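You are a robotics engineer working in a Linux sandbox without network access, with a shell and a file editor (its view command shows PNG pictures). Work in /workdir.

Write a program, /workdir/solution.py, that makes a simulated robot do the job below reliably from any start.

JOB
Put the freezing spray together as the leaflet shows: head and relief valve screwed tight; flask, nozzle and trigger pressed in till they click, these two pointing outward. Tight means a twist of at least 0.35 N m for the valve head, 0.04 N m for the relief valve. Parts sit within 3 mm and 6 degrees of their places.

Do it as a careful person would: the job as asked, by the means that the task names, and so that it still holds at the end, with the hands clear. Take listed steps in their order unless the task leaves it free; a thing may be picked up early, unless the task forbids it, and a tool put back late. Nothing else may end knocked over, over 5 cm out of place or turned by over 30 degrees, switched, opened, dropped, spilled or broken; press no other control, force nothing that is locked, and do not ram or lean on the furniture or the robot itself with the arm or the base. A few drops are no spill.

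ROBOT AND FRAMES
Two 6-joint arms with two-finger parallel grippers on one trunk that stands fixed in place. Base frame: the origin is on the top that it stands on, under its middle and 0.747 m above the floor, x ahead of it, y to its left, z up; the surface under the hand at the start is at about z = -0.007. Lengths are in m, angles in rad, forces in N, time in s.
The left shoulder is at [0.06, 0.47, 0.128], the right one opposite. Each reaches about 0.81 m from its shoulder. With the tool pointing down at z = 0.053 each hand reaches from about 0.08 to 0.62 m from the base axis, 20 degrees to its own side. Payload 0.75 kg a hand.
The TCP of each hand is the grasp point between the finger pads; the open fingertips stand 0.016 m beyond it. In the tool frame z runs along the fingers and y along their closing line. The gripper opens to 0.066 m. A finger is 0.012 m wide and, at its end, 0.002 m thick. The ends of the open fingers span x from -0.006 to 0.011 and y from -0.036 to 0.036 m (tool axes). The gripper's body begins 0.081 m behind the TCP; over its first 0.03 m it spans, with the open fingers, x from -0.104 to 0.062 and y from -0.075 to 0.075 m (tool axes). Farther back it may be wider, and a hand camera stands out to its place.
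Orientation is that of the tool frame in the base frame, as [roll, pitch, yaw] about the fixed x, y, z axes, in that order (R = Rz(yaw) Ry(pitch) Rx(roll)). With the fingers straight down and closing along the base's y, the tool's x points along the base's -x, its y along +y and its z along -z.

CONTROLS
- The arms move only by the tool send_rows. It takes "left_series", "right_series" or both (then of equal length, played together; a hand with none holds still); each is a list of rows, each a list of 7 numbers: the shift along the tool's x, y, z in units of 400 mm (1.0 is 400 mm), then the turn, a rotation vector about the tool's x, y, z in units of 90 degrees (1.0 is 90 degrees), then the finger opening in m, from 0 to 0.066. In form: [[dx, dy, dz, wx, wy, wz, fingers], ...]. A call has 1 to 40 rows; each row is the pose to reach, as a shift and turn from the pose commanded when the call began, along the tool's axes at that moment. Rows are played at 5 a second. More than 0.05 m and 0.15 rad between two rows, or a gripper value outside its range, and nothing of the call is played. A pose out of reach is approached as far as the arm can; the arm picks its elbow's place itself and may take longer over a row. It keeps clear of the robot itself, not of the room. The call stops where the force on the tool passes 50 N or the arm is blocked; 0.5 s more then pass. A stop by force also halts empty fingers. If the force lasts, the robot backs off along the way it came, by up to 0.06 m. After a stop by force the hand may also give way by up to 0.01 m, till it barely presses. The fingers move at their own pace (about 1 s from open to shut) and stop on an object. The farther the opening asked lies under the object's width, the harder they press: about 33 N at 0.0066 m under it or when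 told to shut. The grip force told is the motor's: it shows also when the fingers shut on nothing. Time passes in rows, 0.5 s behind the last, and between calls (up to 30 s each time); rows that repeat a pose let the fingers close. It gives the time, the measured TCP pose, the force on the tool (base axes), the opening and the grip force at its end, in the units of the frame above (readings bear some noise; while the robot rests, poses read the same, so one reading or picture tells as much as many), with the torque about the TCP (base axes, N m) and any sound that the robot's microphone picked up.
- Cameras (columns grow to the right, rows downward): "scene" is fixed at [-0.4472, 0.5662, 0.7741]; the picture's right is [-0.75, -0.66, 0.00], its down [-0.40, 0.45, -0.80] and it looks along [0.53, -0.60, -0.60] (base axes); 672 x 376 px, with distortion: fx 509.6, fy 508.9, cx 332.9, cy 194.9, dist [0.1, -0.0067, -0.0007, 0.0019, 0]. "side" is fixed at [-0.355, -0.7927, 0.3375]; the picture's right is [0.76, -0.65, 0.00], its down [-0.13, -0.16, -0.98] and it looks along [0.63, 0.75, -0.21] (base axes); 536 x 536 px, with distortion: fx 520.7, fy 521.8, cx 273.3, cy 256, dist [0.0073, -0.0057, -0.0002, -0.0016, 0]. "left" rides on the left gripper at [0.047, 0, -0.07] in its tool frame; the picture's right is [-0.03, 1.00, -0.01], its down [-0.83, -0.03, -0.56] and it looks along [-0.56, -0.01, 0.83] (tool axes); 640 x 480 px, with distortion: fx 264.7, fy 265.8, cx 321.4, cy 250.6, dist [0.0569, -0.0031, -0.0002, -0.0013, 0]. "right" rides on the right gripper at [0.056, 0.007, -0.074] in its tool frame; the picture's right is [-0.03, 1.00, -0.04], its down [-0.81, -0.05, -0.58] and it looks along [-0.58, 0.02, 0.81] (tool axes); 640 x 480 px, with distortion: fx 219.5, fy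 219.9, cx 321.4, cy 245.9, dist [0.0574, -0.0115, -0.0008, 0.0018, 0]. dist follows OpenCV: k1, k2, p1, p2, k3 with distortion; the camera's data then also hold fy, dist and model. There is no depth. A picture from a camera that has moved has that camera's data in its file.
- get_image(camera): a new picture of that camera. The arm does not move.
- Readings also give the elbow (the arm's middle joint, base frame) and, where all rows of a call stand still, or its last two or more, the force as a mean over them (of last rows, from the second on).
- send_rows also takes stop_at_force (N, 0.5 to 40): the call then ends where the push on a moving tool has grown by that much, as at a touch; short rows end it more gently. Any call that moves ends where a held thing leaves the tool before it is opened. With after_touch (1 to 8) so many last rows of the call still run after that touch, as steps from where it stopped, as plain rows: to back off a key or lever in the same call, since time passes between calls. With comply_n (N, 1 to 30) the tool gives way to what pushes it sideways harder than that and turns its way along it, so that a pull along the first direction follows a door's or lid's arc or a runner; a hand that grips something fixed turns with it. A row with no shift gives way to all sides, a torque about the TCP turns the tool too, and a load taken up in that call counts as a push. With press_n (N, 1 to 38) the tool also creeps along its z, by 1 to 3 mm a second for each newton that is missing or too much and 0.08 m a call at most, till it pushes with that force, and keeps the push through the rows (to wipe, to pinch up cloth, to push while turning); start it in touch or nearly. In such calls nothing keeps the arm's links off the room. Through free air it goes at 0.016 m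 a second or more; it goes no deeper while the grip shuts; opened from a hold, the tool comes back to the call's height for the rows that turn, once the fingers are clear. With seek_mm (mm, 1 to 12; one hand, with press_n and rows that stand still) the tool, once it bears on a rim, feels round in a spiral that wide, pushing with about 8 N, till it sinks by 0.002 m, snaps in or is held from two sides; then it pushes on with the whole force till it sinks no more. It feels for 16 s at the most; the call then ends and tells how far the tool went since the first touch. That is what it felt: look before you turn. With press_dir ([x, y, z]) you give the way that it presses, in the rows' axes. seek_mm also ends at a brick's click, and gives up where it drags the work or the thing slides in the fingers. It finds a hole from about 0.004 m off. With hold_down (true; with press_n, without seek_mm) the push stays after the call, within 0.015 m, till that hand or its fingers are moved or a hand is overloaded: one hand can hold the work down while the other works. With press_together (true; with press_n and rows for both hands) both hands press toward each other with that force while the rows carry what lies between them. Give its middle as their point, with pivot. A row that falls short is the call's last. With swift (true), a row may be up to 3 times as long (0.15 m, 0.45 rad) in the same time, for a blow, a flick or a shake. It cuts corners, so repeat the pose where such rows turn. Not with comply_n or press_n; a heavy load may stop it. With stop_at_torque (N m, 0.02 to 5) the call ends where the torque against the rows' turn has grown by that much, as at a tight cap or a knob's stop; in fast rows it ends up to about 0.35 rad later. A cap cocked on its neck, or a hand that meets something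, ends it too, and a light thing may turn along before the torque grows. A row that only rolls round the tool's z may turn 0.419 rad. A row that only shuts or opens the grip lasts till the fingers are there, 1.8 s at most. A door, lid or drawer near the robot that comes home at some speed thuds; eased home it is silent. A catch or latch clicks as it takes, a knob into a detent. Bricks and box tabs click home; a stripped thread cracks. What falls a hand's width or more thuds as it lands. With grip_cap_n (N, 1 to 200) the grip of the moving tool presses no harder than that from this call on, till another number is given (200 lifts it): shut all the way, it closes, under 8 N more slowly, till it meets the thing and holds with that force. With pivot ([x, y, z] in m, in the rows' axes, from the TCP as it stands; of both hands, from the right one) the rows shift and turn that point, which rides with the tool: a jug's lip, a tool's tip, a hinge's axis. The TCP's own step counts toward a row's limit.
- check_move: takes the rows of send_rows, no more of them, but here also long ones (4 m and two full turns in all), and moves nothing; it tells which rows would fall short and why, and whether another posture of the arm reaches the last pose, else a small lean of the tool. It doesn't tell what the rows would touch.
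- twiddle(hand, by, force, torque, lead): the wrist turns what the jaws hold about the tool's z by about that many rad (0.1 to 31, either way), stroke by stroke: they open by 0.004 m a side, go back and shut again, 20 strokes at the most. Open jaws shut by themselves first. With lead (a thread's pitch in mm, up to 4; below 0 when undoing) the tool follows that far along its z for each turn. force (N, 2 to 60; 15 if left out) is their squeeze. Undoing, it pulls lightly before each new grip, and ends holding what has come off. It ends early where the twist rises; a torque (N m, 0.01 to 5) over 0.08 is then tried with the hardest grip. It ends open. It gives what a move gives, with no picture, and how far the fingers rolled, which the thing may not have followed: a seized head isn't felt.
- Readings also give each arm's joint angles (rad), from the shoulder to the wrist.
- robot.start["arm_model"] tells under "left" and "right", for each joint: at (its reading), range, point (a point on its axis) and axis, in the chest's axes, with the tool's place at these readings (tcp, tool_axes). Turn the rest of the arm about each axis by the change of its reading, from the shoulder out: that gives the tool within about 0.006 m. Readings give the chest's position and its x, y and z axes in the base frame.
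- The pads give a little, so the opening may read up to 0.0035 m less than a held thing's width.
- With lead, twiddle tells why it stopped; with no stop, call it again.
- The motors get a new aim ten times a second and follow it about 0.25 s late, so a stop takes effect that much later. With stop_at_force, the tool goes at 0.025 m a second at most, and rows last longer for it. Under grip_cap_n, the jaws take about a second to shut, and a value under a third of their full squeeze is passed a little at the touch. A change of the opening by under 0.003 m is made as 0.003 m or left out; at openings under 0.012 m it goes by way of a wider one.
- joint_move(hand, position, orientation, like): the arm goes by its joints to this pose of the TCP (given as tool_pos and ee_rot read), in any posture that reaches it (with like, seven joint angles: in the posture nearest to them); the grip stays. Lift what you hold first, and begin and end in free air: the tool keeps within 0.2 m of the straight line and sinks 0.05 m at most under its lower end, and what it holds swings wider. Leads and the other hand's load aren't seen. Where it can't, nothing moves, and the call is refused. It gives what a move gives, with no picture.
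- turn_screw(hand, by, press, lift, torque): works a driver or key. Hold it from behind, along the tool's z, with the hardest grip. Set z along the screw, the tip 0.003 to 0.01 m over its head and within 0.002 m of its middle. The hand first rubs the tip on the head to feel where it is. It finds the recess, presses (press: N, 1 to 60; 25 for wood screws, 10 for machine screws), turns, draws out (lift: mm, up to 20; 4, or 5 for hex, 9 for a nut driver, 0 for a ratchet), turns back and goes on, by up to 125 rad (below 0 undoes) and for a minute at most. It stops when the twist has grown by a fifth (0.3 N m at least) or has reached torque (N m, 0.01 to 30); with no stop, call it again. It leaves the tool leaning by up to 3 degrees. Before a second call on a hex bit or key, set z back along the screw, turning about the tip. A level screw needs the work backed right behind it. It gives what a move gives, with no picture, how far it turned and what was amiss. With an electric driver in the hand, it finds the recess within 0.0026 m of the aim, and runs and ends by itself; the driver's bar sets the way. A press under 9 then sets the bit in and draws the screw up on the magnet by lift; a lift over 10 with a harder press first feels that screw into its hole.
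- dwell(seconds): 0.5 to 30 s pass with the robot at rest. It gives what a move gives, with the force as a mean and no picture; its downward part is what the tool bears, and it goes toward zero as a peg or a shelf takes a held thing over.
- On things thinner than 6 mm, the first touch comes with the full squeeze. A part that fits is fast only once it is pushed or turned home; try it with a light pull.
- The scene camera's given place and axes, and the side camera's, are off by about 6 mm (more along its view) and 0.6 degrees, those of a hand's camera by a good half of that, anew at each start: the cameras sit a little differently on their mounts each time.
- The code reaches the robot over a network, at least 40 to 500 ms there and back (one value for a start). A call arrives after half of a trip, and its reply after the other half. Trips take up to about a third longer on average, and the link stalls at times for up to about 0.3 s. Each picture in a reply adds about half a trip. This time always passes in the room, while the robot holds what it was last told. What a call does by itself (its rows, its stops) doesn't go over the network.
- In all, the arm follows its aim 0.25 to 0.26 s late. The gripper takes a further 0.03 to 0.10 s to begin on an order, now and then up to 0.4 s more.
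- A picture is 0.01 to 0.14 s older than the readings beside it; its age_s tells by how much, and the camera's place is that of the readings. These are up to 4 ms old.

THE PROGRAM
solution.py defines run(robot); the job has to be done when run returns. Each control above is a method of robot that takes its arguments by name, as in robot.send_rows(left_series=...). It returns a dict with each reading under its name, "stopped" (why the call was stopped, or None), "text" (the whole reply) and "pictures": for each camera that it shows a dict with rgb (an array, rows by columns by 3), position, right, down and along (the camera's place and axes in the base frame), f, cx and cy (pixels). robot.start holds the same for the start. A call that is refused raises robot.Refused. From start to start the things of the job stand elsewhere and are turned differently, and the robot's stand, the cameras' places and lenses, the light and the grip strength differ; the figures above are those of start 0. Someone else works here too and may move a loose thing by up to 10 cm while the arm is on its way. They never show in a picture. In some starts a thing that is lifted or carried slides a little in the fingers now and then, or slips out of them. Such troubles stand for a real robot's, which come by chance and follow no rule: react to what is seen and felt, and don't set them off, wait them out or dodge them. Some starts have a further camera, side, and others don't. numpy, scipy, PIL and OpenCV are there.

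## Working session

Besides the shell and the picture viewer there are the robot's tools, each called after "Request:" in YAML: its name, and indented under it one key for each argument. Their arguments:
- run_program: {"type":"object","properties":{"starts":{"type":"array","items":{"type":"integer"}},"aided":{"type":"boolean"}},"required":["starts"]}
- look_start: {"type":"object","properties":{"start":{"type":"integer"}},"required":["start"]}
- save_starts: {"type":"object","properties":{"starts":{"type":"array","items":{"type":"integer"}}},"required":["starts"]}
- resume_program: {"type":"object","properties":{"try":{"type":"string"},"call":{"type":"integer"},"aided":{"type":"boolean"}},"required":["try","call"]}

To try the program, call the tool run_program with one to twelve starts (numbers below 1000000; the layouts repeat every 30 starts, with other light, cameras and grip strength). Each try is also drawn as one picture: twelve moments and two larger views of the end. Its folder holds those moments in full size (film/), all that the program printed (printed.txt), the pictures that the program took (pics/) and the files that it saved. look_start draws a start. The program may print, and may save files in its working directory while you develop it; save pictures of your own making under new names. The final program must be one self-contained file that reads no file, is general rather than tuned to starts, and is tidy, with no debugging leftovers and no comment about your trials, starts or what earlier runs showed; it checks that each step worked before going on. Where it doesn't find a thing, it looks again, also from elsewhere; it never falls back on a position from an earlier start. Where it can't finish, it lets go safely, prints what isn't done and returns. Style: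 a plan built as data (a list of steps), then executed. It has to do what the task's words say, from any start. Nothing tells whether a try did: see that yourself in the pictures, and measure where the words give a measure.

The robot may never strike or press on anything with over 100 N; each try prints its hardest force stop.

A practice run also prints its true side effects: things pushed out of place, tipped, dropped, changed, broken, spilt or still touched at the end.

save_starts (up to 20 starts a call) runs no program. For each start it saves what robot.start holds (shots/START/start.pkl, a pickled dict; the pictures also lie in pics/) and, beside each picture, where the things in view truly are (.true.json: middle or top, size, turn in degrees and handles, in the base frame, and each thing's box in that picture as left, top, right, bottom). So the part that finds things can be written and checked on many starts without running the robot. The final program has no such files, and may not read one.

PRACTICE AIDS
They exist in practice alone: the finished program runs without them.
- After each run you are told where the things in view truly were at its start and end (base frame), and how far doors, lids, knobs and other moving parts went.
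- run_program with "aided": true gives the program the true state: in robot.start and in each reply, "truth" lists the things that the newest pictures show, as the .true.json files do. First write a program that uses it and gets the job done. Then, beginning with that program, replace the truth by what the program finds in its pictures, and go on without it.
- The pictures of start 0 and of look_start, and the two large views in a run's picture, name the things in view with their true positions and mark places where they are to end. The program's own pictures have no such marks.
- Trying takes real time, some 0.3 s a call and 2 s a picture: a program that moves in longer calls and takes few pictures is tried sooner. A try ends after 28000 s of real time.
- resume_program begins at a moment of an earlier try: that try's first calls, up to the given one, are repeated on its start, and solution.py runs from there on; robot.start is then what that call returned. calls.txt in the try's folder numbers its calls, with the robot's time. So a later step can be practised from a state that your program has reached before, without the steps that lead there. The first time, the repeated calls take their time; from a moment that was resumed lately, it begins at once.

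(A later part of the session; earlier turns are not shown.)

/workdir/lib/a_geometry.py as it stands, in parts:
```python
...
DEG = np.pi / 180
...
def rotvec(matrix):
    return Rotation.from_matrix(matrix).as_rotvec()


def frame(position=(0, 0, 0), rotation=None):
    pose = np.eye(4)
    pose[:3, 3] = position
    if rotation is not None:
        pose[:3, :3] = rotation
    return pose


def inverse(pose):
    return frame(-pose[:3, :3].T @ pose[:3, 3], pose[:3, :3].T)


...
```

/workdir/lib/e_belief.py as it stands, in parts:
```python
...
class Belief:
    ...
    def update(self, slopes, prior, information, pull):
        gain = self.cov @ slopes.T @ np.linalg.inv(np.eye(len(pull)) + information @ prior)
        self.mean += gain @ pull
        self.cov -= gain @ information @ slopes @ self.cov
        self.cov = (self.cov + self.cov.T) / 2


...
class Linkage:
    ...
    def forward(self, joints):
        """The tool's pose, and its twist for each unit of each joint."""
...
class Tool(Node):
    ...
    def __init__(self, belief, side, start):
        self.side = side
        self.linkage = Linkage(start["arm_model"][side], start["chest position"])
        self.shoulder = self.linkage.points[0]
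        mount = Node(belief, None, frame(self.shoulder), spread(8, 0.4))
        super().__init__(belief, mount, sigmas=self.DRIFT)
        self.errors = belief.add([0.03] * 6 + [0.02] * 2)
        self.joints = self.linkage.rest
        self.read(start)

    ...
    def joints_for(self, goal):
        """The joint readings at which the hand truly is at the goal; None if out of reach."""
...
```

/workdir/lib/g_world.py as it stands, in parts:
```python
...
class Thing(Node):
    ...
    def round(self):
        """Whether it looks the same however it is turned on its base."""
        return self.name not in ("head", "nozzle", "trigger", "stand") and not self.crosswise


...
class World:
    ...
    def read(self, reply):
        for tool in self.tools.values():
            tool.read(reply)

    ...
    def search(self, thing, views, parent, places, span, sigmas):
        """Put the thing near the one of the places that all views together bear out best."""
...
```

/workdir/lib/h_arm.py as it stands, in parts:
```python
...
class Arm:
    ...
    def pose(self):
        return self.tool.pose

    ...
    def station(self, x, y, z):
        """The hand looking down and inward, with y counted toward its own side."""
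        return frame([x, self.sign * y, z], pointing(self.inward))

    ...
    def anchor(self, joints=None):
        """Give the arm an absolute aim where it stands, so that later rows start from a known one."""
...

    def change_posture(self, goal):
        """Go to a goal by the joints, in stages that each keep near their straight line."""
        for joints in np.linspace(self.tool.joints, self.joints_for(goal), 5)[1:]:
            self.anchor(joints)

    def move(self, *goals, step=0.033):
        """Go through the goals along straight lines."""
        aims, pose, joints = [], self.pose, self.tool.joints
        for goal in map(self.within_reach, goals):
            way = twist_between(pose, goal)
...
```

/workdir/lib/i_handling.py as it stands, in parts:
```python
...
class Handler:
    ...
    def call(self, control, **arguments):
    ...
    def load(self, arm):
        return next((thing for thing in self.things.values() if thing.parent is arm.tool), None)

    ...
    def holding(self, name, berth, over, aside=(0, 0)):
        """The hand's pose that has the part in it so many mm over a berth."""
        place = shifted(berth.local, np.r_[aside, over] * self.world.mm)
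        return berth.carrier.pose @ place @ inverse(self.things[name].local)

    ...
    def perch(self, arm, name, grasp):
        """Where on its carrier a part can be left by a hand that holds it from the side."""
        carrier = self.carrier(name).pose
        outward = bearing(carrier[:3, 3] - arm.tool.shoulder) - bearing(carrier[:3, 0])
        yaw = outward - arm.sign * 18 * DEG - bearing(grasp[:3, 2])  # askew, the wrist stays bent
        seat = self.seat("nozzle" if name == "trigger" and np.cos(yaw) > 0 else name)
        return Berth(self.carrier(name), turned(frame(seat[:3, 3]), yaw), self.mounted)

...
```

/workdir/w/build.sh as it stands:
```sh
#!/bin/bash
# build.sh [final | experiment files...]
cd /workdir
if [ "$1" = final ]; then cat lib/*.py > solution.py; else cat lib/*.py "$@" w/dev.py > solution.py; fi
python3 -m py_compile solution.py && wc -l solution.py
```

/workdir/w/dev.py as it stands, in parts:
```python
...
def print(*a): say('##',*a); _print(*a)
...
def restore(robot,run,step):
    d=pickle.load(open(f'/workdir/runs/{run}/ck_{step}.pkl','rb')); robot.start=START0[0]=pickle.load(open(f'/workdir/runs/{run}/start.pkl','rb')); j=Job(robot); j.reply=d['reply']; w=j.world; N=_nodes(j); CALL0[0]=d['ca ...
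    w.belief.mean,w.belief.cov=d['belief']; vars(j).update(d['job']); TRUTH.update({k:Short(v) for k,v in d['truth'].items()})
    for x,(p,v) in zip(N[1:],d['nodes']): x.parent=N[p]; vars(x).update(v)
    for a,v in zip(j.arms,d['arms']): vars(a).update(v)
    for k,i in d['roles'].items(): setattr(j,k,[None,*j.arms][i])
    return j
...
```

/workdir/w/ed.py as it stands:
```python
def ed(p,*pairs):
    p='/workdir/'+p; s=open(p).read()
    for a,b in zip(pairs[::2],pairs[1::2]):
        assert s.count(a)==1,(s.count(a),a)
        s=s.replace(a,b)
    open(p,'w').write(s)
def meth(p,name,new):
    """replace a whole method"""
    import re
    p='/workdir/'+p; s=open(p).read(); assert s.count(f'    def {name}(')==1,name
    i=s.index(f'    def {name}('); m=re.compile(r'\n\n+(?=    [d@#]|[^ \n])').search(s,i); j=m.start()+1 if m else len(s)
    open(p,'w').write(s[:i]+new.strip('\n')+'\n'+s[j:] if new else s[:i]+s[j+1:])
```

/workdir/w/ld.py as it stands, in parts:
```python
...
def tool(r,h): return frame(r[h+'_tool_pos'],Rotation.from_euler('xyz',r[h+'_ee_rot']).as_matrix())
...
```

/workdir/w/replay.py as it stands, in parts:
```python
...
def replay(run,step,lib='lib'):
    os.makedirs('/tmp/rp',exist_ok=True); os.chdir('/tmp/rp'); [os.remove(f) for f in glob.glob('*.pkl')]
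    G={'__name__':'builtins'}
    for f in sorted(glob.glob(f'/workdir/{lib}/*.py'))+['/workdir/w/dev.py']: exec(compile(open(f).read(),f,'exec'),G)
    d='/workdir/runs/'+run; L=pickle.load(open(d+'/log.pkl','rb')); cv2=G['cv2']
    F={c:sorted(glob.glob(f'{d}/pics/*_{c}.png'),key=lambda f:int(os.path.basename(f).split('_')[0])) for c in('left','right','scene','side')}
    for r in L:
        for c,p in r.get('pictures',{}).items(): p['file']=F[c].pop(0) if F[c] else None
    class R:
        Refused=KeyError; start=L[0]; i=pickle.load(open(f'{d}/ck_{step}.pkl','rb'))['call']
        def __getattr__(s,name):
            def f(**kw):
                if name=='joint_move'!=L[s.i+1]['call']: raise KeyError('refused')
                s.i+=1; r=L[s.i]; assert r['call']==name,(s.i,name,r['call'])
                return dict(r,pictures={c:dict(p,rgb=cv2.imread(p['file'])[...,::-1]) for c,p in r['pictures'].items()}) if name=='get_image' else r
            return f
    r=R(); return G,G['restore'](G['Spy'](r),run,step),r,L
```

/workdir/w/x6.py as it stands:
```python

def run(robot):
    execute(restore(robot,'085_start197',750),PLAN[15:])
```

```bash
cd /workdir && grep -v "^    fit" runs/088_start197/log.txt | head -24 | cut -c1-260; cat runs/087_start197/printed.txt;  grep -v "^    fit" runs/087_start197/log.txt | head -20 | cut -c1-200
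```

```text
== 15 mount trigger call 750 real 2 k 0.997
  751 t1152.4  {right: 14} [182.5 -29.  210.8] F [-5.1, -22.5, -9.6] T [0.39, 0.02, 0.03] op6.7 g33.3
  753 t1157.1  {right: 14} [ 202.  -305.4  295.3] F [7.1, 10.5, 9.1] T [0.25, -0.32, -0.06] op6.7 g33.0
  755 t1159.1 joint_mover {} [ 304.8 -264.   316.1] F [0.0, -2.2, 4.2] T [-0.21, 0.35, -0.15] op6.7 g32.8
  756 t1160.6 joint_mover {} [ 330.2 -177.1  380.2] F [1.1, 1.5, 7.5] T [-0.15, 0.19, -0.31] op6.7 g32.8
true trigger[-172.   233.8  231.8]y115t31
## Setback (press the trigger on, pointing outward): a move was refused: it found no way there; nothing moved
== None recover call 756 real 23 k 0.997
  757 t1162.0  {left: 3} [128.  -13.1  59.2] F [-2.4, 2.7, 10.6] T [0.99, 0.19, 0.17] op50.0 g32.5
  758 t1163.9  {right: 6} [ 328.3 -175.   385.3] F [-3.0, -7.0, -10.8] T [0.15, -0.2, 0.29] op6.7 g32.5
== 15 mount trigger call 758 real 28 k 0.997
  759 t1168.3  {right: 18} [182.6 -29.2 210.3] F [-4.6, -22.3, -10.6] T [0.36, -0.21, -0.01] op6.7 g33.1
  761 t1173.1  {right: 14} [ 200.7 -304.6  296. ] F [6.4, 10.5, 9.0] T [0.12, -0.25, -0.06] op6.7 g33.4
  763 t1175.1 joint_mover {} [ 304.3 -262.7  317.6] F [1.9, 0.1, 7.7] T [-0.24, 0.28, -0.11] op6.7 g33.0
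  764 t1176.6 joint_mover {} [ 329.7 -175.8  382.7] F [0.7, 0.0, 7.5] T [-0.16, 0.23, -0.3] op6.7 g33.2
true trigger[-171.2  232.6  233.8]y115t31
## Setback (press the trigger on, pointing outward): a move was refused: it found no way there; nothing moved
== None recover call 764 real 52 k 0.997
  765 t1178.0  {left: 3} [128.1 -13.2  59.2] F [-1.3, 1.5, 9.2] T [0.28, 0.03, 0.13] op50.0 g32.4
  766 t1179.9  {right: 6} [ 328.  -174.   390.7] F [-3.7, -9.1, -11.5] T [0.15, -0.23, 0.25] op6.7 g32.9
== 15 mount trigger call 766 real 58 k 0.997
  767 t1184.3  {right: 18} [182.1 -29.5 210.9] F [-5.1, -22.3, -10.4] T [0.3, -0.24, -0.04] op6.7 g33.1
  769 t1188.9  {right: 14} [ 198.7 -304.2  294.7] F [6.3, 10.9, 8.2] T [0.34, -0.13, -0.01] op6.7 g33.0
  771 t1190.8 joint_mover {} [ 302.  -261.9  316. ] F [-0.1, -1.5, 5.9] T [-0.24, 0.34, -0.14] op6.7 g33.1
[ 51. -25. 101.  -2. 104. -39.] [ 67. -19. 128. -66. -36.  59.]
share 1 it found no way there; nothing moved
share 0.1 ok [-0. -0.  0.  0.  0. -1.] [ 238.5 -276.2  289.4]
share 0.25 ok [ 0. -0.  0.  0.  0. -0.] [ 288.9 -235.7  289.9]
share 0.4 ok [-0. -0. -0.  1.  0. -1.] [ 318.1 -189.8  307. ]
share 0.55 ok [ 0. -0. -0.  1.  0. -1.] [ 316.6 -139.   330.4]
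share 0.7 ok [-0. -0. -0.  2.  0. -2.] [280.2 -90.6 348.8]
share 0.85 ok [ 0. -0. -0.  0.  0. -0.] [212.1 -57.  353.7]
share 1 ok [-0. -0. -0. -0.  0. -0.] [125.6 -51.5 343.5]
back it found no way there; nothing moved
released ok [ 0. -0.  0. -1.  0.  1.] [123.5 -52.  340.7]
back it found no way there; nothing moved
18 calls, 32 s, cpu 0 s
  707 t1149.7 joint_mover {} [ 201.9 -305.3  300.9] F [1.8, 0.1, -0.6] T [0.27, -0.1, 0.04] op6.7 g33.4
## [ 51. -25. 101.  -2. 104. -39.] [ 67. -19. 128. -66. -36.  59.]
## share 1 it found no way there; nothing moved
  708 t1151.0 joint_mover {} [ 240.5 -280.5  286. ] F [2.2, -0.7, 8.0] T [-0.21, 0.25, 0.01] op6.7 g32.7
## share 0.1 ok [-0. -0.  0.  0.  0. -1.] [ 238.5 -276.2  289.4]
  709 t1152.3 joint_mover {} [ 290.6 -239.4  286.8] F [2.2, 0.8, 7.7] T [-0.19, 0.23, -0.06] op6.7 g32.6
## share 0.25 ok [ 0. -0.  0.  0.  0. -0.] [ 288.9 -235.7  289.9]
  710 t1153.6 joint_mover {} [ 319.  -192.4  303.8] F [0.6, -1.1, 5.8] T [-0.24, 0.26, -0.14] op6.7 g32.5
## share 0.4 ok [-0. -0. -0.  1.  0. -1.] [ 318.1 -189.8  307. ]
  711 t1154.9 joint_mover {} [ 316.2 -140.3  326.6] F [1.5, 0.6, 6.4] T [-0.22, 0.2, -0.2] op6.7 g33.0
## share 0.55 ok [ 0. -0. -0.  1.  0. -1.] [ 316.6 -139.   330.4]
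  712 t1156.2 joint_mover {} [278.5 -90.9 343.8] F [-1.1, 2.1, 5.1] T [-0.17, 0.2, -0.25] op6.7 g32.5
## share 0.7 ok [-0. -0. -0.  2.  0. -2.] [280.2 -90.6 348.8]
  713 t1157.4 joint_mover {} [209.1 -57.  347.2] F [-2.6, 2.7, 4.4] T [-0.16, 0.08, -0.27] op6.7 g32.8
## share 0.85 ok [ 0. -0. -0.  0.  0. -0.] [212.1 -57.  353.7]
  714 t1158.7 joint_mover {} [121.8 -52.  335.6] F [0.1, 1.3, 6.3] T [-0.15, 0.05, -0.35] op6.7 g33.3
## share 1 ok [-0. -0. -0. -0.  0. -0.] [125.6 -51.5 343.5]
## back it found no way there; nothing moved
  715 t1160.5  {left: 4} [128.  -13.1  59.2] F [-2.7, 6.8, 15.4] T [1.58, 0.23, 0.23] op66.1 g0.1
  716 t1162.0  {left: 4} [126.8  -4.7  78.8] F [2.2, -10.1, -15.4] T [-0.35, -0.04, -0.1] op66.1 g0.1
```

```bash
cd /workdir && export OMP_NUM_THREADS=1 OPENBLAS_NUM_THREADS=1; cat > /tmp/t1.py <<'E'
import sys; sys.path.insert(0,'/workdir/w')
from replay import *
G,j,r,L=replay('085_start197',750); globals().update({k:v for k,v in G.items() if not k.startswith('__')})
arm=j.worker; name='trigger'; thing=j.things[name]; aloft=arm.station(.2,.3,.3)
berth=j.perch(arm,name,inverse(thing.local)); level=j.holding(name,berth,0)@frame(-.04*Z); print(level.round(3).tolist()); level[2,3]=.34
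q0=arm.joints_for(aloft); q1=arm.joints_for(level)
for s in np.linspace(0,1,9):
    q=q0+s*(q1-q0); P=arm.tool.linkage.forward(q)[0]; print(s,q/DEG,P[:3,3]*1000,P[:3,2]*10,P[:3,0]*10)
print([ (np.array(x['range'])/DEG).round().tolist() for x in L[0]['arm_model']['right']['joints']] if 'joints' in L[0]['arm_model']['right'] else L[0]['arm_model']['right'])
E
python /tmp/t1.py; grep -n "def joints_for" -A22 lib/e_belief.py; grep -n "class Linkage" -A32 lib/e_belief.py
```

```text
[[-0.174, -0.969, -0.177, 0.088], [-0.282, -0.123, 0.952, -0.064], [-0.944, 0.216, -0.252, 0.157], [0.0, 0.0, 0.0, 1.0]]
0.0 [ 50.9 -24.7 101.2  -1.7 104.3 -39. ] [ 201.9 -304.4  296.1] [  0.1  -0.3 -10. ] [ -0.1 -10.    0.3]
0.125 [ 53.8 -24.7 103.8 -15.3  87.9 -19.5] [ 260.1 -285.4  294.7] [ 3.4  0.2 -9.4] [-2.8 -9.5 -1.3]
0.25 [ 56.8 -24.8 106.4 -28.9  71.5  -0.1] [ 307.7 -259.   314. ] [ 6.2  1.1 -7.8] [-3.6 -8.4 -4.1]
0.375 [ 59.7 -24.8 109.  -42.5  55.1  19.4] [ 333.7 -221.4  346.6] [ 8.   2.6 -5.4] [-2.5 -6.7 -7. ]
0.5 [ 62.6 -24.8 111.7 -56.1  38.7  38.8] [ 330.4 -173.9  380.7] [ 8.3  4.7 -3.1] [-0.7 -4.6 -8.9]
0.625 [ 65.5 -24.8 114.3 -69.7  22.3  58.3] [ 296.1 -123.5  403.5] [ 7.1  7.  -1.2] [ 0.7 -2.4 -9.7]
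0.75 [ 68.4 -24.8 116.9 -83.2   6.   77.8] [235.9 -81.1 404.9] [ 4.6  8.9 -0.5] [ 0.7 -0.9 -9.9]
0.875 [ 71.4 -24.9 119.5 -96.8 -10.4  97.2] [161.1 -58.4 380.5] [ 1.4  9.8 -1. ] [-0.4 -1.  -9.9]
1.0 [  74.3  -24.9  122.2 -110.4  -26.8  116.7] [ 86.7 -63.8 333.4] [-1.7  9.5 -2.7] [-1.5 -2.9 -9.4]
{'at': [0.67893, 0.00663, 0.0, 1.56172, -0.00087, 1.58703, 0.67719], 'range': [[-3.05433, 3.05433], [-1.81514, 1.22173], [0.0, 0.0], [0.03491, 3.10669], [-3.05433, 3.05433], [-1.8326, 2.19911], [-3.05433, 3.05433]], 'point': [[0.06, -0.47, -0.048], [0.06, -0.47, 0.0], [0.06, -0.47, 0.0], [0.1079, -0.4314, 0.2996], [0.2635, -0.3058, 0.3001], [0.3414, -0.243, 0.3004], [0.3403, -0.2439, 0.1956]], 'axis': [[0.0, 0.0, 1.0], [-0.628, 0.7782, 0.0], [0.0, 0.0, 0.0], [-0.628, 0.7782, 0.0], [0.7782, 0.628, 0.0024], [-0.628, 0.7782, -0.0008], [-0.0102, -0.0093, -0.9999]], 'slides': [False, False, False, False, False, False, False], 'tcp': [0.3394, -0.2448, 0.1006], 'tool_axes': [[-1.0, -0.001, 0.0094], [-0.001, 1.0, -0.0093], [-0.0094, -0.0093, -0.9999]]}
162:    def joints_for(self, goal):
163-        """The joint readings at which the hand truly is at the goal; None if out of reach."""
164-        goal = nudged(inverse(self.parent.pose) @ goal, -self.belief.mean[self.slots])
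165-        ahead = bearing(goal[:3, 3] - 0.2 * goal[:3, 2])
166-        sense, tilt = self.linkage.axes[0, 2], np.arctan2(norm(goal[:2, 2]), -goal[2, 2])
167-        turn = pointing(ahead, tilt).T @ goal[:3, :3]
168-        roll = np.arctan2(turn[1, 0] - turn[0, 1], turn[0, 0] + turn[1, 1])
169-        guess = np.array([sense * ahead, 0, 1.6 + 0.7 * tilt, 0, 1.5 - 1.7 * tilt, sense * roll])
170-        joints = self.linkage.solve(shifted(goal, self.shoulder) @ inverse(self.rounding), guess)
171-        if joints is None:
172-            return None
173-        errors = self.error_model(self.linkage.forward(joints)[1])
174-        return joints - errors @ self.belief.mean[self.errors]
175-
176-    def body(self, pose=None, opening=None):
177-        opening = self.opening if opening is None else opening
178-        return Body(gripper_shape(round(opening / MM, 1)), self.pose if pose is None else pose)
85:class Linkage:
86-    """An arm's kinematics as the motors know them."""
87-
88-    def __init__(self, model, chest):
89-        self.rest, self.limits, points, axes = (np.array(model[key], float)[JOINTS]
90-                                                for key in ("at", "range", "point", "axis"))
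91-        self.points, self.axes = points + chest, unit(axes)
92-        turn = Rotation.from_matrix(np.transpose(model["tool_axes"])).as_matrix()
93-        self.tool = frame(np.add(model["tcp"], chest), turn)
94-
95-    def forward(self, joints):
96-        """The tool's pose, and its twist for each unit of each joint."""
97-        pose, points, axes = np.eye(4), [], []
98-        for point, axis, angle in zip(self.points, self.axes, joints - self.rest):
99-            points.append(apply(pose, point))
100-            axes.append(pose[:3, :3] @ axis)
101-            turn = rot(axis * angle)
102-            pose = pose @ frame(point - turn @ point, turn)
103-        pose = pose @ self.tool
104-        return pose, np.c_[np.cross(axes, pose[:3, 3] - points), axes].T
105-
106-    def solve(self, goal, joints):
107-        """The joint angles near the given ones that reach the goal; None if there are none."""
108-        for _ in range(40):
109-            pose, slopes = self.forward(joints)
110-            miss = twist_between(pose, goal)
111-            if norm(miss) < 1e-6:
112-                inside = (joints > self.limits[:, 0] + 0.03) & (joints < self.limits[:, 1] - 0.03)
113-                return joints if inside.all() else None
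114-            step = np.linalg.solve(slopes.T @ slopes + 1e-5 * np.eye(6), slopes.T @ miss)
115-            joints = wrap(joints + step * min(1, 0.4 / abs(step).max()))
116-        return None
117-
```

```bash
cd /workdir && python - <<'E'
import sys; sys.path.insert(0,'w')
from ed import *
meth('lib/h_arm.py','change_posture','''    def change_posture(self, goal):
        """Go to a goal by the joints in short stages, but stop at none with the wrist stretched."""
        *stages, last = np.linspace(self.tool.joints, self.joints_for(goal), 9)[1:]
        for joints in stages:
            if abs(joints[4]) > 12 * DEG:
                with suppress(Setback):
                    self.anchor(joints)
        self.anchor(last)
''')
E
w/build.sh w/x6.py
```

```text
2403 solution.py
```

Request:
resume_program:
  try: "085_start197"
  call: 750
  aided: true

```text
start 197: the program ran to its end; ended at 1269 s after 79 calls; force stops 0; side effects: none; picture: runs/089_start197/film.png
truly, at the start (base frame, m): spray foot middle [0.164, 0.03, 0.007], turned -88.0 degrees; insulating sleeve middle [0.117, 0.318, 0.031], turned -124.0 degrees; seal ring middle [0.247, -0.117, 0.012]; dip tube middle [0.315, -0.113, 0.057], turned 87.0 degrees; spray flask middle [0.263, 0.197, 0.057], turned -85.0 degrees; valve head middle [0.168, 0.179, 0.018], turned -83.0 degrees; relief valve middle [0.252, -0.185, 0.017], turned -116.0 degrees; spray nozzle middle [0.24, -0.272, 0.042], turned -90.0 degrees; spray trigger middle [0.32, -0.245, 0.037], turned 106.0 degrees; leaflet middle [0.467, 0.094, 0.124], turned -90.0 degrees; spray parts stand middle [0.276, -0.189, 0.046], turned -90.0 degrees
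truly, at the end (base frame, m): spray foot middle [0.121, -0.009, 0.007], turned -23.0 degrees; insulating sleeve middle [0.121, -0.009, 0.057], turned 175.0 degrees; seal ring middle [0.123, -0.009, 0.109]; spray flask middle [0.121, -0.009, 0.065], turned -58.0 degrees; valve head middle [0.121, -0.009, 0.135], turned -168.0 degrees; relief valve middle [0.121, -0.009, 0.163], turned 145.0 degrees; spray nozzle middle [0.241, -0.272, 0.042], turned -86.0 degrees; spray trigger middle [0.412, -0.253, 0.001], turned -21.0 degrees; spray parts stand middle [0.269, -0.186, 0.046], turned -85.0 degrees; leaflet middle [0.36, 0.155, 0.124], turned -120.0 degrees
Setback (press the trigger on, pointing outward): a move was refused: it found no way there; nothing moved
Setback (press the trigger on, pointing outward): a move was refused: it found no way there; nothing moved
Setback (press the trigger on, pointing outward): a move was refused: it found no way there; nothing moved
Setback (press the trigger on, pointing outward): a move was refused: it found no way there; nothing moved
Not done: press the trigger on, pointing outward; press the nozzle on, pointing outward; check that the valve head is still tight; clear the hands and check the spray
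76 calls, 224 s, cpu 7 s
```

```bash
cd /workdir && grep -v "^    fit" runs/089_start197/log.txt | head -13 | cut -c1-160; python - <<'E'
import pickle
L=pickle.load(open('runs/089_start197/log.pkl','rb'))
for x in L[5:10]: print(x['call'],x.get('right_joint angles'),x.get('right_elbow'))
E
```

```text
== 15 mount trigger call 750 real 2 k 0.997
  751 t1152.4  {right: 14} [182.4 -28.9 210.9] F [-5.1, -22.5, -9.7] T [0.39, 0.02, 0.03] op6.7 g33.3
  753 t1157.2  {right: 14} [ 201.1 -304.3  294.8] F [7.1, 10.7, 9.0] T [0.28, -0.34, -0.06] op6.7 g33.0
  755 t1158.7 joint_mover {} [ 257.9 -286.3  293.3] F [8.5, 9.0, 9.8] T [-0.19, 0.33, -0.05] op6.7 g32.8
  756 t1159.9 joint_mover {} [ 305.8 -259.9  312.7] F [1.9, 0.5, 8.7] T [-0.19, 0.26, -0.13] op6.7 g32.7
  757 t1161.1 joint_mover {} [ 331.8 -222.5  345. ] F [0.9, 1.8, 8.3] T [-0.18, 0.22, -0.21] op6.7 g33.3
  758 t1162.3 joint_mover {} [ 329.8 -174.7  379.6] F [1.4, 3.4, 7.2] T [-0.16, 0.17, -0.29] op6.7 g33.0
  759 t1163.5 joint_mover {} [ 296.2 -124.5  402.6] F [1.5, 4.5, 7.0] T [-0.05, 0.19, -0.28] op6.7 g33.2
true trigger[-153.2  170.2  255.8]y122t25
## Setback (press the trigger on, pointing outward): a move was refused: it found no way there; nothing moved
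== None recover call 759 real 27 k 0.997
  760 t1165.0  {left: 3} [128.1 -13.1  59.2] F [-2.6, 2.9, 11.0] T [0.94, 0.18, 0.21] op50.0 g31.9
  761 t1166.9  {right: 6} [ 293.4 -123.   408.6] F [2.0, -1.3, -9.0] T [0.13, -0.13, 0.33] op6.7 g33.9
joint_move [0.941, -0.435, 0.0, 1.817, -0.262, 1.538, -0.346] [0.0171, -0.5289, 0.425]
joint_move [0.993, -0.435, 0.0, 1.861, -0.501, 1.253, 0.002] [0.0199, -0.5312, 0.4249]
joint_move [1.045, -0.435, 0.0, 1.904, -0.737, 0.974, 0.339] [0.0242, -0.533, 0.425]
joint_move [1.093, -0.435, 0.0, 1.95, -0.97, 0.682, 0.675] [0.0269, -0.534, 0.4251]
joint_move [1.143, -0.435, 0.0, 1.995, -1.201, 0.396, 1.004] [0.03, -0.536, 0.4251]
```

```bash
cd /workdir && cat > w/x7.py <<'E'

def run(robot):
    j=restore(robot,'085_start197',750); a=j.worker; aloft=a.station(0.2,0.3,0.3); thing=j.things['trigger']
    berth=j.perch(a,'trigger',inverse(thing.local)); level=j.holding('trigger',berth,0)@frame(-.04*Z); level[2,3]=.34
    q1=a.joints_for(level); q0=a.joints_for(aloft)
    def go(tag,q):
        try: a.anchor(q); print(tag,'ok',((a.tool.joints)/DEG).round(),a.pose[:3,3]*1000); return True
        except Setback as s:
            st=inverse(a.tool.linkage.forward(a.aim)[0])@a.tool.linkage.forward(q)[0]
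            r=robot.check_move(right_series=[np.r_[st[:3,3]/.4,rotvec(st[:3,:3])/(np.pi/2),0].tolist()])
            print(tag,(q/DEG).round(),'NO',r['text'][:400])
    for s in (.25,.5,.625,.7,.75,.8,.875,.95,1): go(f'share {s}',q0+s*(q1-q0))
    for s in (.5,.25,0): go(f'share {s}',q0+s*(q1-q0))
    q2=q1*[1,1,1,1,-1,1]+[0,0,0,np.pi,0,-np.pi]
    for s in (.33,.66,1): go(f'flip {s}',q0+s*(q2-q0))
E
w/build.sh w/x7.py
```

```text
2415 solution.py
```

Request:
resume_program:
  try: "085_start197"
  call: 750
  aided: true

```text
start 197: the program ran to its end; ended at 1161 s after 21 calls; force stops 0; side effects: w cryo grip is still touched; w cryo trigger is still touched; picture: runs/090_start197/film.png
truly, at the start (base frame, m): spray foot middle [0.164, 0.03, 0.007], turned -88.0 degrees; insulating sleeve middle [0.117, 0.318, 0.031], turned -124.0 degrees; seal ring middle [0.247, -0.117, 0.012]; dip tube middle [0.315, -0.113, 0.057], turned 87.0 degrees; spray flask middle [0.263, 0.197, 0.057], turned -85.0 degrees; valve head middle [0.168, 0.179, 0.018], turned -83.0 degrees; relief valve middle [0.252, -0.185, 0.017], turned -116.0 degrees; spray nozzle middle [0.24, -0.272, 0.042], turned -90.0 degrees; spray trigger middle [0.32, -0.245, 0.037], turned 106.0 degrees; leaflet middle [0.467, 0.094, 0.124], turned -90.0 degrees; spray parts stand middle [0.276, -0.189, 0.046], turned -90.0 degrees
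truly, at the end (base frame, m): spray foot middle [0.121, -0.008, 0.007], turned -23.0 degrees; insulating sleeve middle [0.121, -0.009, 0.057], turned 175.0 degrees; seal ring middle [0.123, -0.009, 0.109]; spray flask middle [0.121, -0.008, 0.065], turned -58.0 degrees; valve head middle [0.121, -0.008, 0.135], turned -168.0 degrees; relief valve middle [0.121, -0.008, 0.163], turned 144.0 degrees; spray nozzle middle [0.241, -0.272, 0.042], turned -86.0 degrees; spray trigger middle [0.094, -0.056, 0.326], turned 7.0 degrees; spray parts stand middle [0.269, -0.186, 0.046], turned -85.0 degrees; leaflet middle [0.36, 0.155, 0.124], turned -120.0 degrees
share 0.25 ok [ 57. -26. 107. -28.  72.  -1.] [ 303.3 -258.5  319.4]
share 0.5 ok [ 63. -25. 111. -55.  39.  38.] [ 329.2 -175.1  383.5]
share 0.625 ok [ 65. -25. 114. -70.  23.  59.] [ 297.2 -125.6  407.7]
share 0.7 ok [ 67. -25. 116. -77.  13.  69.] [263.8 -98.4 413. ]
share 0.75 ok [ 69. -25. 117. -83.   7.  78.] [237.4 -83.1 411.6]
share 0.8 ok [ 70. -25. 118. -82.  -0.  79.] [208.6 -70.8 405.5]
share 0.875 ok [ 72. -25. 120. -95. -10.  96.] [163.1 -59.4 387.4]
share 0.95 ok [  73.  -25.  121. -105.  -20.  109.] [117.  -58.1 363. ]
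share 1 ok [  74.  -25.  122. -111.  -26.  117.] [ 88.1 -64.  341.5]
share 0.5 [ 63. -25. 112. -56.  39.  39.] NO right hand would fall short: row 1 (row 1: joint 4 at its end (1 is at the shoulder); short by 0.155 m and 0.681 rad; another posture of the arm reaches the last pose)
share 0.25 [ 57. -25. 106. -29.  71.  -0.] NO right hand would fall short: row 1 (row 1: joint 4 at its end (1 is at the shoulder); short by 0.153 m and 0.716 rad; another posture of the arm reaches the last pose)
share 0 [ 51. -25. 101.  -2. 104. -39.] NO right hand would fall short: row 1 (row 1: joint 4 at its end (1 is at the shoulder); short by 0.02 m and 0.122 rad; another posture of the arm reaches the last pose)
flip 0.33 [ 59. -25. 108.  22.  79. -47.] NO every row is in reach
flip 0.66 [ 66. -25. 115.  45.  53. -55.] NO every row is in reach
flip 1 [ 74. -25. 122.  70.  27. -63.] NO every row is in reach
16 calls, 21 s, cpu 0 s
```

```bash
cd /workdir && python - <<'E'
import sys; sys.path.insert(0,'w')
from ed import *
meth('lib/h_arm.py','change_posture','''    def change_posture(self, goal):
        """Go to a goal by the joints; only short stages take the wrist through its stretch."""
        *stages, last = np.linspace(self.tool.joints, self.joints_for(goal), 15)[1:]
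        for joints in stages:
            with suppress(Setback):
                self.anchor(joints)
        self.anchor(last)
''')
E
w/build.sh w/x6.py
```

```text
2402 solution.py
```

Request:
resume_program:
  try: "085_start197"
  call: 750
  aided: true

```text
start 197: the program ran to its end; ended at 1503 s after 271 calls; force stops 0; side effects: none; picture: runs/091_start197/film.png
truly, at the start (base frame, m): spray foot middle [0.164, 0.03, 0.007], turned -88.0 degrees; insulating sleeve middle [0.117, 0.318, 0.031], turned -124.0 degrees; seal ring middle [0.247, -0.117, 0.012]; dip tube middle [0.315, -0.113, 0.057], turned 87.0 degrees; spray flask middle [0.263, 0.197, 0.057], turned -85.0 degrees; valve head middle [0.168, 0.179, 0.018], turned -83.0 degrees; relief valve middle [0.252, -0.185, 0.017], turned -116.0 degrees; spray nozzle middle [0.24, -0.272, 0.042], turned -90.0 degrees; spray trigger middle [0.32, -0.245, 0.037], turned 106.0 degrees; leaflet middle [0.467, 0.094, 0.124], turned -90.0 degrees; spray parts stand middle [0.276, -0.189, 0.046], turned -90.0 degrees
truly, at the end (base frame, m): spray foot middle [0.121, -0.009, 0.007], turned -24.0 degrees; insulating sleeve middle [0.12, -0.008, 0.057], turned 177.0 degrees; seal ring middle [0.122, -0.009, 0.109]; spray flask middle [0.121, -0.009, 0.065], turned -59.0 degrees; valve head middle [0.121, -0.009, 0.135], turned -169.0 degrees; relief valve middle [0.121, -0.009, 0.163], turned 144.0 degrees; spray nozzle middle [0.075, -0.016, 0.167], turned -172.0 degrees; spray trigger middle [0.153, -0.004, 0.135], turned -174.0 degrees; spray parts stand middle [0.268, -0.187, 0.046], turned -86.0 degrees; leaflet middle [0.36, 0.155, 0.124], turned -120.0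 degrees
The spray is put together.
272 calls, 947 s, cpu 29 s
```

```bash
cd /workdir && grep -v "^    fit\|^  [0-9]" runs/091_start197/log.txt | cut -c1-200 | awk '!/^turn/ || c++<3'; grep "{left" runs/091_start197/log.txt | cut -c1-110 | head -14
```

```text
== 15 mount trigger call 750 real 2 k 0.997
sink left 1.0 False
sink left 1.2 False
sink left 1.2 False
sink left -7.1 False
stood trigger[30.9 -0.5 -4.2]y172t8
yaw 176.3 trigger[30.9 -0.5 -4.2]y172t8
yaw 176.3 trigger[30.9 -0.5 -4.2]y172t8
in hand trigger swing -81 [0.8 0.4 4.5] [0.4 0.9] op -0.8
sink left 0.7 False
yaw 0.5 trigger[ 0.6 -0.1 -0.2]y-5t0
seen trigger[ 0.3 -0.1 -0.3]t0 / trigger[ 0.6 -0.1 -0.2]y-5t0 
true trigger[ 0.6 -0.1 -0.2]y-5t0
== 16 mount nozzle call 887 real 412 k 0.997
in hand nozzle swing 5 [ 0.  -0.2 -0.1] [0.3 0.2] op -0.7
sink left 9.1 False
sink left 9.2 False
sink left 8.7 False
sink left 8.9 False
sink left 5.0 False
yaw 2.9 nozzle[ 0.7 -0.5 -2.2]y-3t2
seen nozzle[ 0.2  0.1 -0.6]t0 / nozzle[ 0.7 -0.5 -2.2]y-3t2 
true nozzle[ 0.7 -0.5 -2.2]y-3t2
== 17 snug call 988 real 743 k 0.996
yaw 0.1 nozzle[ 0.7 -0.5 -2.2]y-3t2
yaw -0.1 nozzle[ 0.7 -0.5 -2.2]y-3t2
yaw -0.2 nozzle[ 0.7 -0.5 -2.2]y-3t2
turn head 0: -3 hold 10 head[ 0.   0.  -0.2]y-108t0 <foot [0.121, -0.009, 0.007] y-22.0 t0 z[-0.006, 0.02]>
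turn head 2: 16 hold 15 head[ 0.   0.  -0.2]y-110t0 <foot [0.121, -0.009, 0.007] y-22.0 t0 z[-0.006, 0.02]>
turn head 2: 48 hold 12 head[ 0.   0.  -0.2]y-111t0 <foot [0.121, -0.009, 0.007] y-22.0 t0 z[-0.006, 0.02]>
true flask[0.9 0.4 0. ]y-35t0 sleeve[-1.4 -0.3  0.1]y-125t0 ring[ 1.4  0.3 -0.4]y59t0 tube[-1.4 -0.3  0.7]y170t0 head[ 0.   0.  -0.2]y-111t0 valve[0.  0.  0.5]y-47t0 trigger[-0.  -0.7 -0.2]y-5t0 nozzl
== 18 finish call 1008 real 901 k 0.996
yaw -0.3 nozzle[ 1.1 -0.4 -2.2]y-3t2
seen head[ 0.3  0.1 -0.4]t0 / head[ 0.   0.  -0.2]y-110t0 valve[ 0.1  0.  -0.1]t0 / valve[0.  0.  0.5]y-47t0 trigger[ 0.1 -0.7 -0.4]t0 / trigger[-0.  -0.2 -0.2]y-5t0 nozzle[ 0.1  0.7 -0.2]t1 / nozzle[
true flask[0. 0. 0.]y-35t0 sleeve[-1.4 -0.3  0.1]y-124t0 ring[ 0.5  0.9 -0.4]y59t0 tube[-1.4 -0.3  0.7]y170t0 head[ 0.   0.  -0.2]y-110t0 valve[0.  0.  0.5]y-47t0 trigger[-0.  -0.2 -0.2]y-5t0 nozzle[ 
## The spray is put together.
## 272 calls, 947 s, cpu 29 s
  994 t1456.2  {left: 4} [128.4 -13.7  59.5] F [-2.8, 5.8, 15.0] T [1.4, 0.23, 0.19] op66.1 g0.0
  995 t1457.8  {left: 5} [127.   -5.9  86.3] F [0.8, -10.0, -14.7] T [-0.36, 0.0, 0.07] op66.1 g0.0
  996 t1459.3  {left: 4} [127.   -5.8  86. ] F [-2.4, 2.8, -0.5] T [0.11, 0.02, 0.12] op51.7 g33.1
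  997 t1460.6  {left: 3} [127.   -5.8  85.9] F [-1.2, 10.1, 10.6] T [-0.38, -0.05, -0.08] op51.7 g32.6
  1002 t1467.3  {left: 3} [126.9  -6.2  83. ] F [-0.3, 7.4, 14.9] T [0.22, 0.01, -0.08] op51.5 g32.8
  1007 t1473.2  {left: 3} [126.6  -7.1  82. ] F [-3.9, 9.5, 13.6] T [0.39, 0.0, 0.2] op51.1 g31.6
  1011 t1483.0  {left: 4} [126.3  -6.5  75.7] F [-1.5, 2.0, 5.7] T [-0.24, 0.02, 0.12] op66.1 g0.0
  1012 t1484.3  {left: 3} [125.6  -5.9  81.8] F [0.4, -9.7, -14.1] T [-0.15, 0.0, 0.05] op66.1 g0.1
  1013 t1485.5  {left: 3} [124.7  -1.2  80.9] F [0.1, -12.6, -13.0] T [0.4, 0.14, 0.08] op66.1 g0.0
  1014 t1486.8  {left: 3} [123.9  14.2  81.4] F [1.0, -11.1, -13.1] T [0.34, 0.07, -0.1] op66.1 g0.0
  1015 t1488.3  {left: 4} [120.8  38.8  82.7] F [-0.1, -11.3, -13.9] T [0.37, 0.08, 0.12] op66.1 g0.1
  1016 t1489.8  {left: 4} [116.3  74.4  85.5] F [-0.8, -10.3, -14.6] T [0.31, 0.06, 0.13] op66.1 g0.0
  1017 t1491.8  {left: 7} [110.8 104.8 219.7] F [0.4, -2.7, -13.8] T [-0.31, -0.14, -0.01] op66.1 g0.0
```

View /workdir/runs/091_start197/film.png

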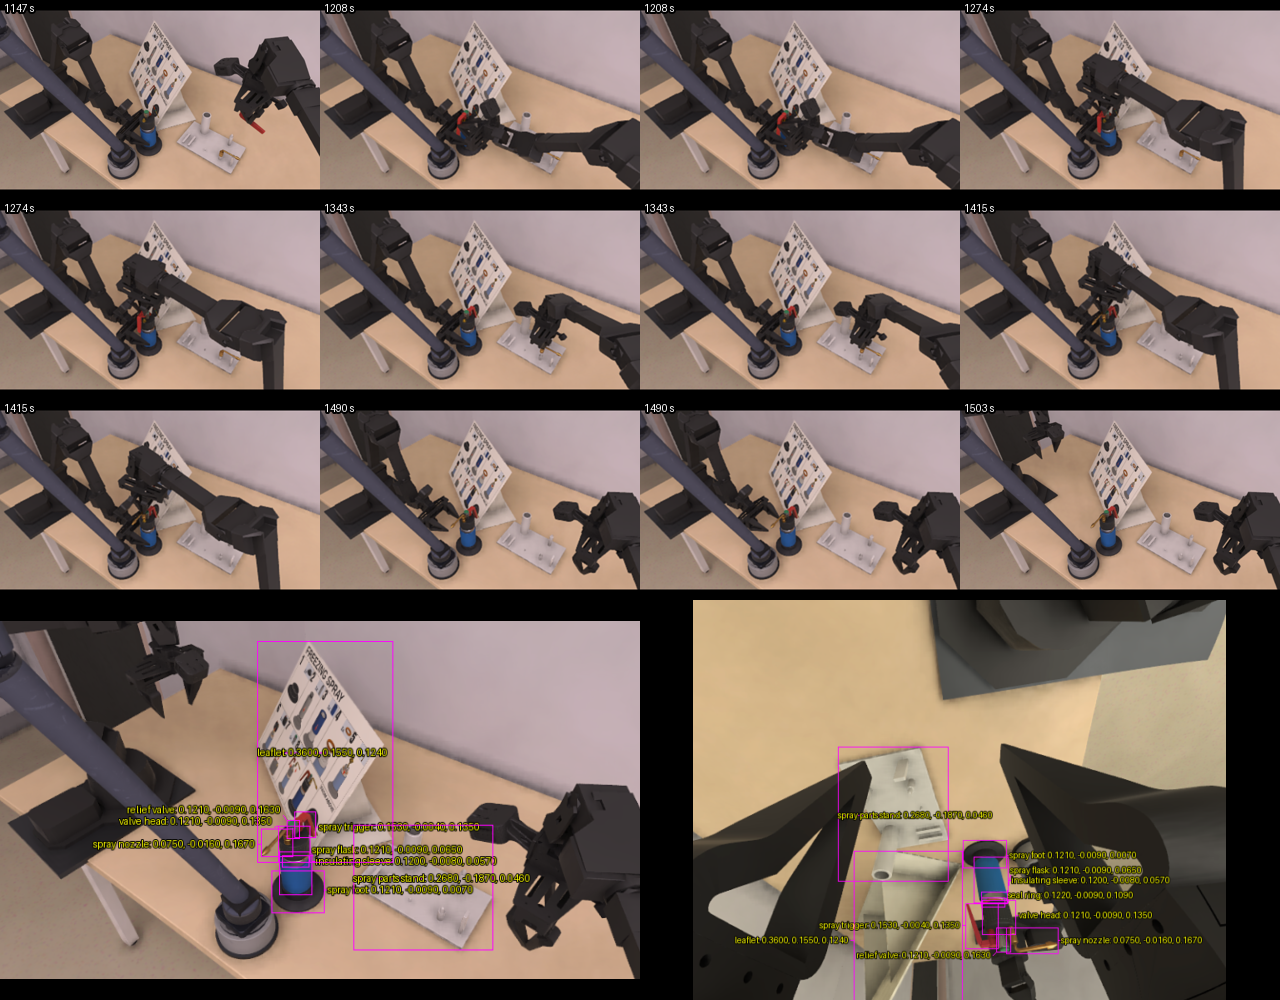

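```bash
cd /workdir && cat > w/yaws.py <<'E'
import glob,re,sys
for p in sorted(sum([glob.glob(f'runs/{a}*/log.txt') for a in sys.argv[1:]],[])):
    t=open(p).read(); o=[]
    for n in('trigger','nozzle'):
        m=re.findall(r'^yaw (\S+) '+n+r'\[.*?\]y(\S+)t(\d+)',t,re.M)
        seg=re.search(r'mount '+n+r' call.*?(?=\ntrue)',t,re.S)
        if m: o.append(f"{n[0]} est{m[-1][0]} true{m[-1][1]} sinks {len(re.findall('sink left',seg[0])) if seg else ''}")
    if o: print(p.split('/')[1].replace('_start','/'),*o)
E
python w/yaws.py 06 07 08 09; grep "fit.* head" runs/091_start197/log.txt | cut -c5-100 | awk 'NR%3==0'
```

```text
060/20 t est1.0 true1 sinks 2
078/130 t est0.7 true0 sinks 1 n est-0.4 true-163 sinks 2
078/131 t est2.0 true6 sinks 1
078/132 t est-0.1 true0 sinks 1 n est1.0 true0 sinks 2
078/133 t est-0.1 true6 sinks 5 n est0.9 true4 sinks 2
078/135 t est0.7 true1 sinks 2 n est0.8 true1 sinks 1
078/138 t est0.5 true-2 sinks 1 n est0.0 true0 sinks 1
081/161 t est0.2 true-2 sinks 1 n est-0.4 true70 sinks 2
081/164 t est2.3 true2 sinks 4
081/166 t est-0.2 true-2 sinks 2
081/173 t est-0.3 true0 sinks 1 n est-0.3 true-1 sinks 1
085/196 t est1.1 true0 sinks 4
085/202 t est0.9 true-1 sinks 1
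085/205 t est-0.4 true-1 sinks 1 n est-0.2 true0 sinks 1
085/207 t est-1.2 true-2 sinks 1
091/197 t est0.5 true-5 sinks 5 n est-0.3 true-3 sinks 5
fit 22r head sup0.86 seen0.75 len662 m1.2 [-0.3  0.5 -0.4 -0.1  0.1 -0.1]
fit 36r head sup0.86 seen0.74 len580 m0.9 [-0.2 -0.2  0.1 -0.1 -0.2 -0.1]
fit 58r head sup0.97 seen0.52 len390 m2.3 [-0.6 -0.9  0.2 -0.  -0.1  0. ]
fit 109r head sup0.88 seen0.50 len307 m1.6 [-0.3  0.8 -1.1 -0.5  0.2  0.2]
fit 137r head sup0.64 seen0.73 len325 m1.4 [-0.6 -0.9  1.1 -0.1 -0.2 -0. ]
fit 160r head sup0.81 seen0.52 len290 m0.8 [ 0.1  0.2 -0.3 -0.   0.   0. ]
fit 200r head sup0.83 seen0.50 len281 m0.9 [ 0.2  0.3 -0.4 -0.2  0.  -0. ]
fit 240r head sup0.85 seen0.57 len377 m1.0 [-0.   0.4 -1.  -0.1 -0.1  0.4]
fit 270r head sup0.86 seen0.54 len242 m1.0 [ 0.  -0.5  0.7 -0.2  0.1  0. ]
```

```bash
cd /workdir && export OMP_NUM_THREADS=1 OPENBLAS_NUM_THREADS=1; cat > w/hy.py <<'E'
import pickle,sys,re,numpy as np
for run in sys.argv[1:]:
    L=pickle.load(open(f'/workdir/runs/{run}/log.pkl','rb')); F=pickle.load(open(f'/workdir/runs/{run}/fits.pkl','rb')); t=open(f'/workdir/runs/{run}/log.txt').read(); m=re.search(r'face call (\d+)',t)
    n=int(m[1]) if m else 0; T={}; S=[]
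    for x in L: T.update({k['name']:k.get('yaw') for k in x.get('truth',[])}); S.append(dict(T))
    o=[]
    for f in F:
        k,P,_=f['bodies'][0]
        if f['n']>=n and k in('head','trigger','nozzle') and P[2,3]>.09 and P[2,2]>.9:
            e=(np.degrees(np.arctan2(P[1,0],P[0,0]))-S[f['n']][dict(head='valve head',trigger='spray trigger',nozzle='spray nozzle')[k]]+90)%180-90
            o.append(f"{k[0].replace('h','')}{'*'*f['held']}{e:.0f}")
    print(run[-3:],*o)
E
python w/hy.py 085_start{196,197,201,202,205,207} 091_start197 081_start{161,164,166,173}; sed -n 1,58p lib/c_shapes.py
```

```text
196 0 1 1 -2 t*-0 t*-0 -0 t*0 t*0 -0 t*1 t*1 -0 t*-0 t*-0 -0 t*-0 t*-0 -0 t*-0 t*-0 -0 -0 t-0 -1 t1 -1 t1 -1 t1 -1 t1
197 1 1 1 -1 -1 -0 -0 0 0
201 0 0 0 0 0 0 0
202 0 0 0 -1 t*-5 t*-5 t*-5 -1 t*0 t*0 -1 t*0 t*0 -1 -1 t1 -1 t0 -1 t-0 -1 t1 -1 t1
205 0 1 1 -2 -1 t*1 t*1 t*1 0 t*1 t*1 0 t*1 t*1 0 0 t1 n*0 n*0 0 n*0 n*0 0 t2 n*-0 n*-0 -0 t2 -0 t0 n0 -0 t-0 n-0 0 t0 n-0 0 t-0 n0 -1 t-0 n-1
207 t*2 t*2 -0 t*2 t*2 -0 t*2 t*2 -0 -0 t2 0 t1 0 t1 0 t1 1 t0
197 0 t*1 t*1 t*1 0 t*1 0 t*2 0 t*1 t*1 t*1 0 t*2 0 t*2 0 t*2 t*2 t*2 0 t*2 0 t*2 0 t*2 -3 t0 t2 t2 t*3 t*3 t*3 t*2 t*2 -3 t*2 -3 t*2 -3 -3 t2 n*0 -3 t3 n*0 -3 n*0 -3 t2 n*0 -3 t2 n*0 -3 t2 n*0 -3 t2 n*0 -3 t2 -3 t1 n0 -3 t2 n3 -3 t1 n0 -3 t2 n0 -5 t-1 n-2
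161 t*1 t*1 1 t*1 t*1 1 t*1 t*1 1 -1 t1 n*-2 n*-2 -1 n*-2 n*-2 -1 n*-2 n*-2 -1 t2 -2 t-0 n-72 -2 t0 n-72 -2 t0 n-72 -2 t-0 n-72 -2 t-0 n-72 -2 t-0 n-72 -2 t-0 n-72 n-72
164 t*-6 t*-6 t*-6 0 t*-1 t*-1 -0 t*-1 t*-1 -0 t*-1 t*-1 -0 t*-1 t*-1 -0 t*-1 t*-1 -0 -0 t-1 -0 t0
166 t*-0 t*-0 1 t*-0 t*-0 1 t*0 t*0 1 t*-0 t*-0 1 -2 t-0
173 -1 -0 -0 t*-0 t*-0 -0 t*-0 t*-0 -0 t*1 t*1 -0 -0 t-0 n*0 n*0 -0 n*-0 n*-0 -0 n*-0 n*-0 -0 t-1 -0 t-1 n1 -0 t-1 n1 -0 t-0 n0 -0 t-1 n0 -3 t-2 n-2


# ---------------------------------------------------------------- the things (mm)
# Each has its origin at the foot of its axis. Solids called "rough" only hide and hinder.

PEG_OFFSET, PIN, RIM = 16.9, 9.5, 127
RESTS = {"ring": (-74.7, -31, 15.9), "valve": (-5, -35, 8), "tube": (-50.3, 40, 11.85),
         "nozzle": (55.3, -35.1, 30), "trigger": (55.3, 40, 58)}


def peg(colour, x):
    return Lathe(colour, [(0, 36.5), (6.35, 36.5), (6.35, 39.2), (3.35, 39.2), (3.35, 47.3),
                          (1.9, 48.75), (0, 48.75)], (x, 0, 0))


SHAPES = {
    "foot": Shape(
        Lathe("black", [(0, 0), (49.45, 0), (49.45, 4.6), (30.6, 8), (30.6, 25.9), (24.2, 25.9),
                        (24.2, 8), (0, 8)], creases=(4, 5))),
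    "flask": Shape(
        Lathe("mirror", [(0, 0), (22.4, 0), (23.9, 2.3), (23.9, 102), (0, 104)]),
        Lathe("steel", [(0, 103.5), (23.9, 103.5), (22.8, 104.9), (16.85, 104.9),
                        (16.85, 125.2), (14.2, 127), (13, 127), (11.8, 125.8), (11.8, 105),
                        (0, 105)], creases=(7,))),
    "sleeve": Shape(
        Lathe("blue", [(24.6, 0), (27.65, 0), (27.65, 75), (24.6, 75)], creases=(2, 3),
              hollow=True)),
    "ring": Shape(
        Lathe("orange", [(17.45, 0), (23.3, 0), (23.3, 4.5), (17.45, 4.5)], hollow=True)),
    "tube": Shape(
        Lathe("brass", [(0, 0), (3, 0), (3, 92.7), (15.1, 92.7), (15.1, 95.2), (6.4, 95.2),
                        (6.4, 105), (0, 105)], creases=(6,))),
    "head": Shape(
        Lathe("black", [(0, 0), (25.5, 0), (25.8, 36.5), (0, 36.5)], creases=(2,)),
        peg("brass", PEG_OFFSET), peg("red", -PEG_OFFSET),
        Lathe("steel", [(0, 36.5), (2.9, 36.5), (2.9, 43.1), (1.9, 44.1), (0, 44.1)])),
    "valve": Shape(
        Lathe("rough", [(0, 0), (6.45, 0), (6.45, 12.8), (8.8, 12.8), (8.8, 26.9), (0, 26.9)]),
        rod("green", 7.4, 27.2, 30.8)),
    "nozzle": Shape(
        rod("brass", 6.8, 0, 20.8), rod("brass", 2.7, 19.8, 30.4),
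        Lathe("brass", [(0, 2), (2.7, 2), (2.7, 48.1), (4.7, 48.1), (4.7, 56.8), (1.5, 64.3),
                        (0, 64.3)], (0, 0, 32.4), X)),
    "trigger": Shape(
        rod("red", 6.9, 0, 22),
        prism("red", [(2, 13.7), (20.2, 13.7), (20.9, 21.2), (2, 21.2)], 11.3),
        prism("red", [(17.2, 13.7), (20.9, 21.2), (25.9, 15.5), (38.5, -50), (33.7, -50)], 11.3)),
    "stand": Shape(
        box("white", (-110, 110), (-65, 65), (0, 8)),
        rod("white", 15.9, 7, 104.3, (-50.3, 40, 0)),
        rod("white", 6, 7, 30, (55.3, -35.1, 0)), rod("white", 6, 7, 58, (55.3, 40, 0)),
        box("white", (92.7, 98.2), (-43.2, -27), (7, 59.8)),
        *(box("white", (x - 3.8, x + 3.8), (-56.8, -7.6), (7, 15.9)) for x in (-86.8, -62.6))),
}
OVAL_RINGS = [Shape(*SHAPES["ring"].solids, stretch=(1 + 0.8 * share, 1 - share, 1))
              for share in (0.1, 0.15, 0.2, 0.25)]

# The stretch by which a part is taken once it has fallen over: its middle, its line, its width.
```

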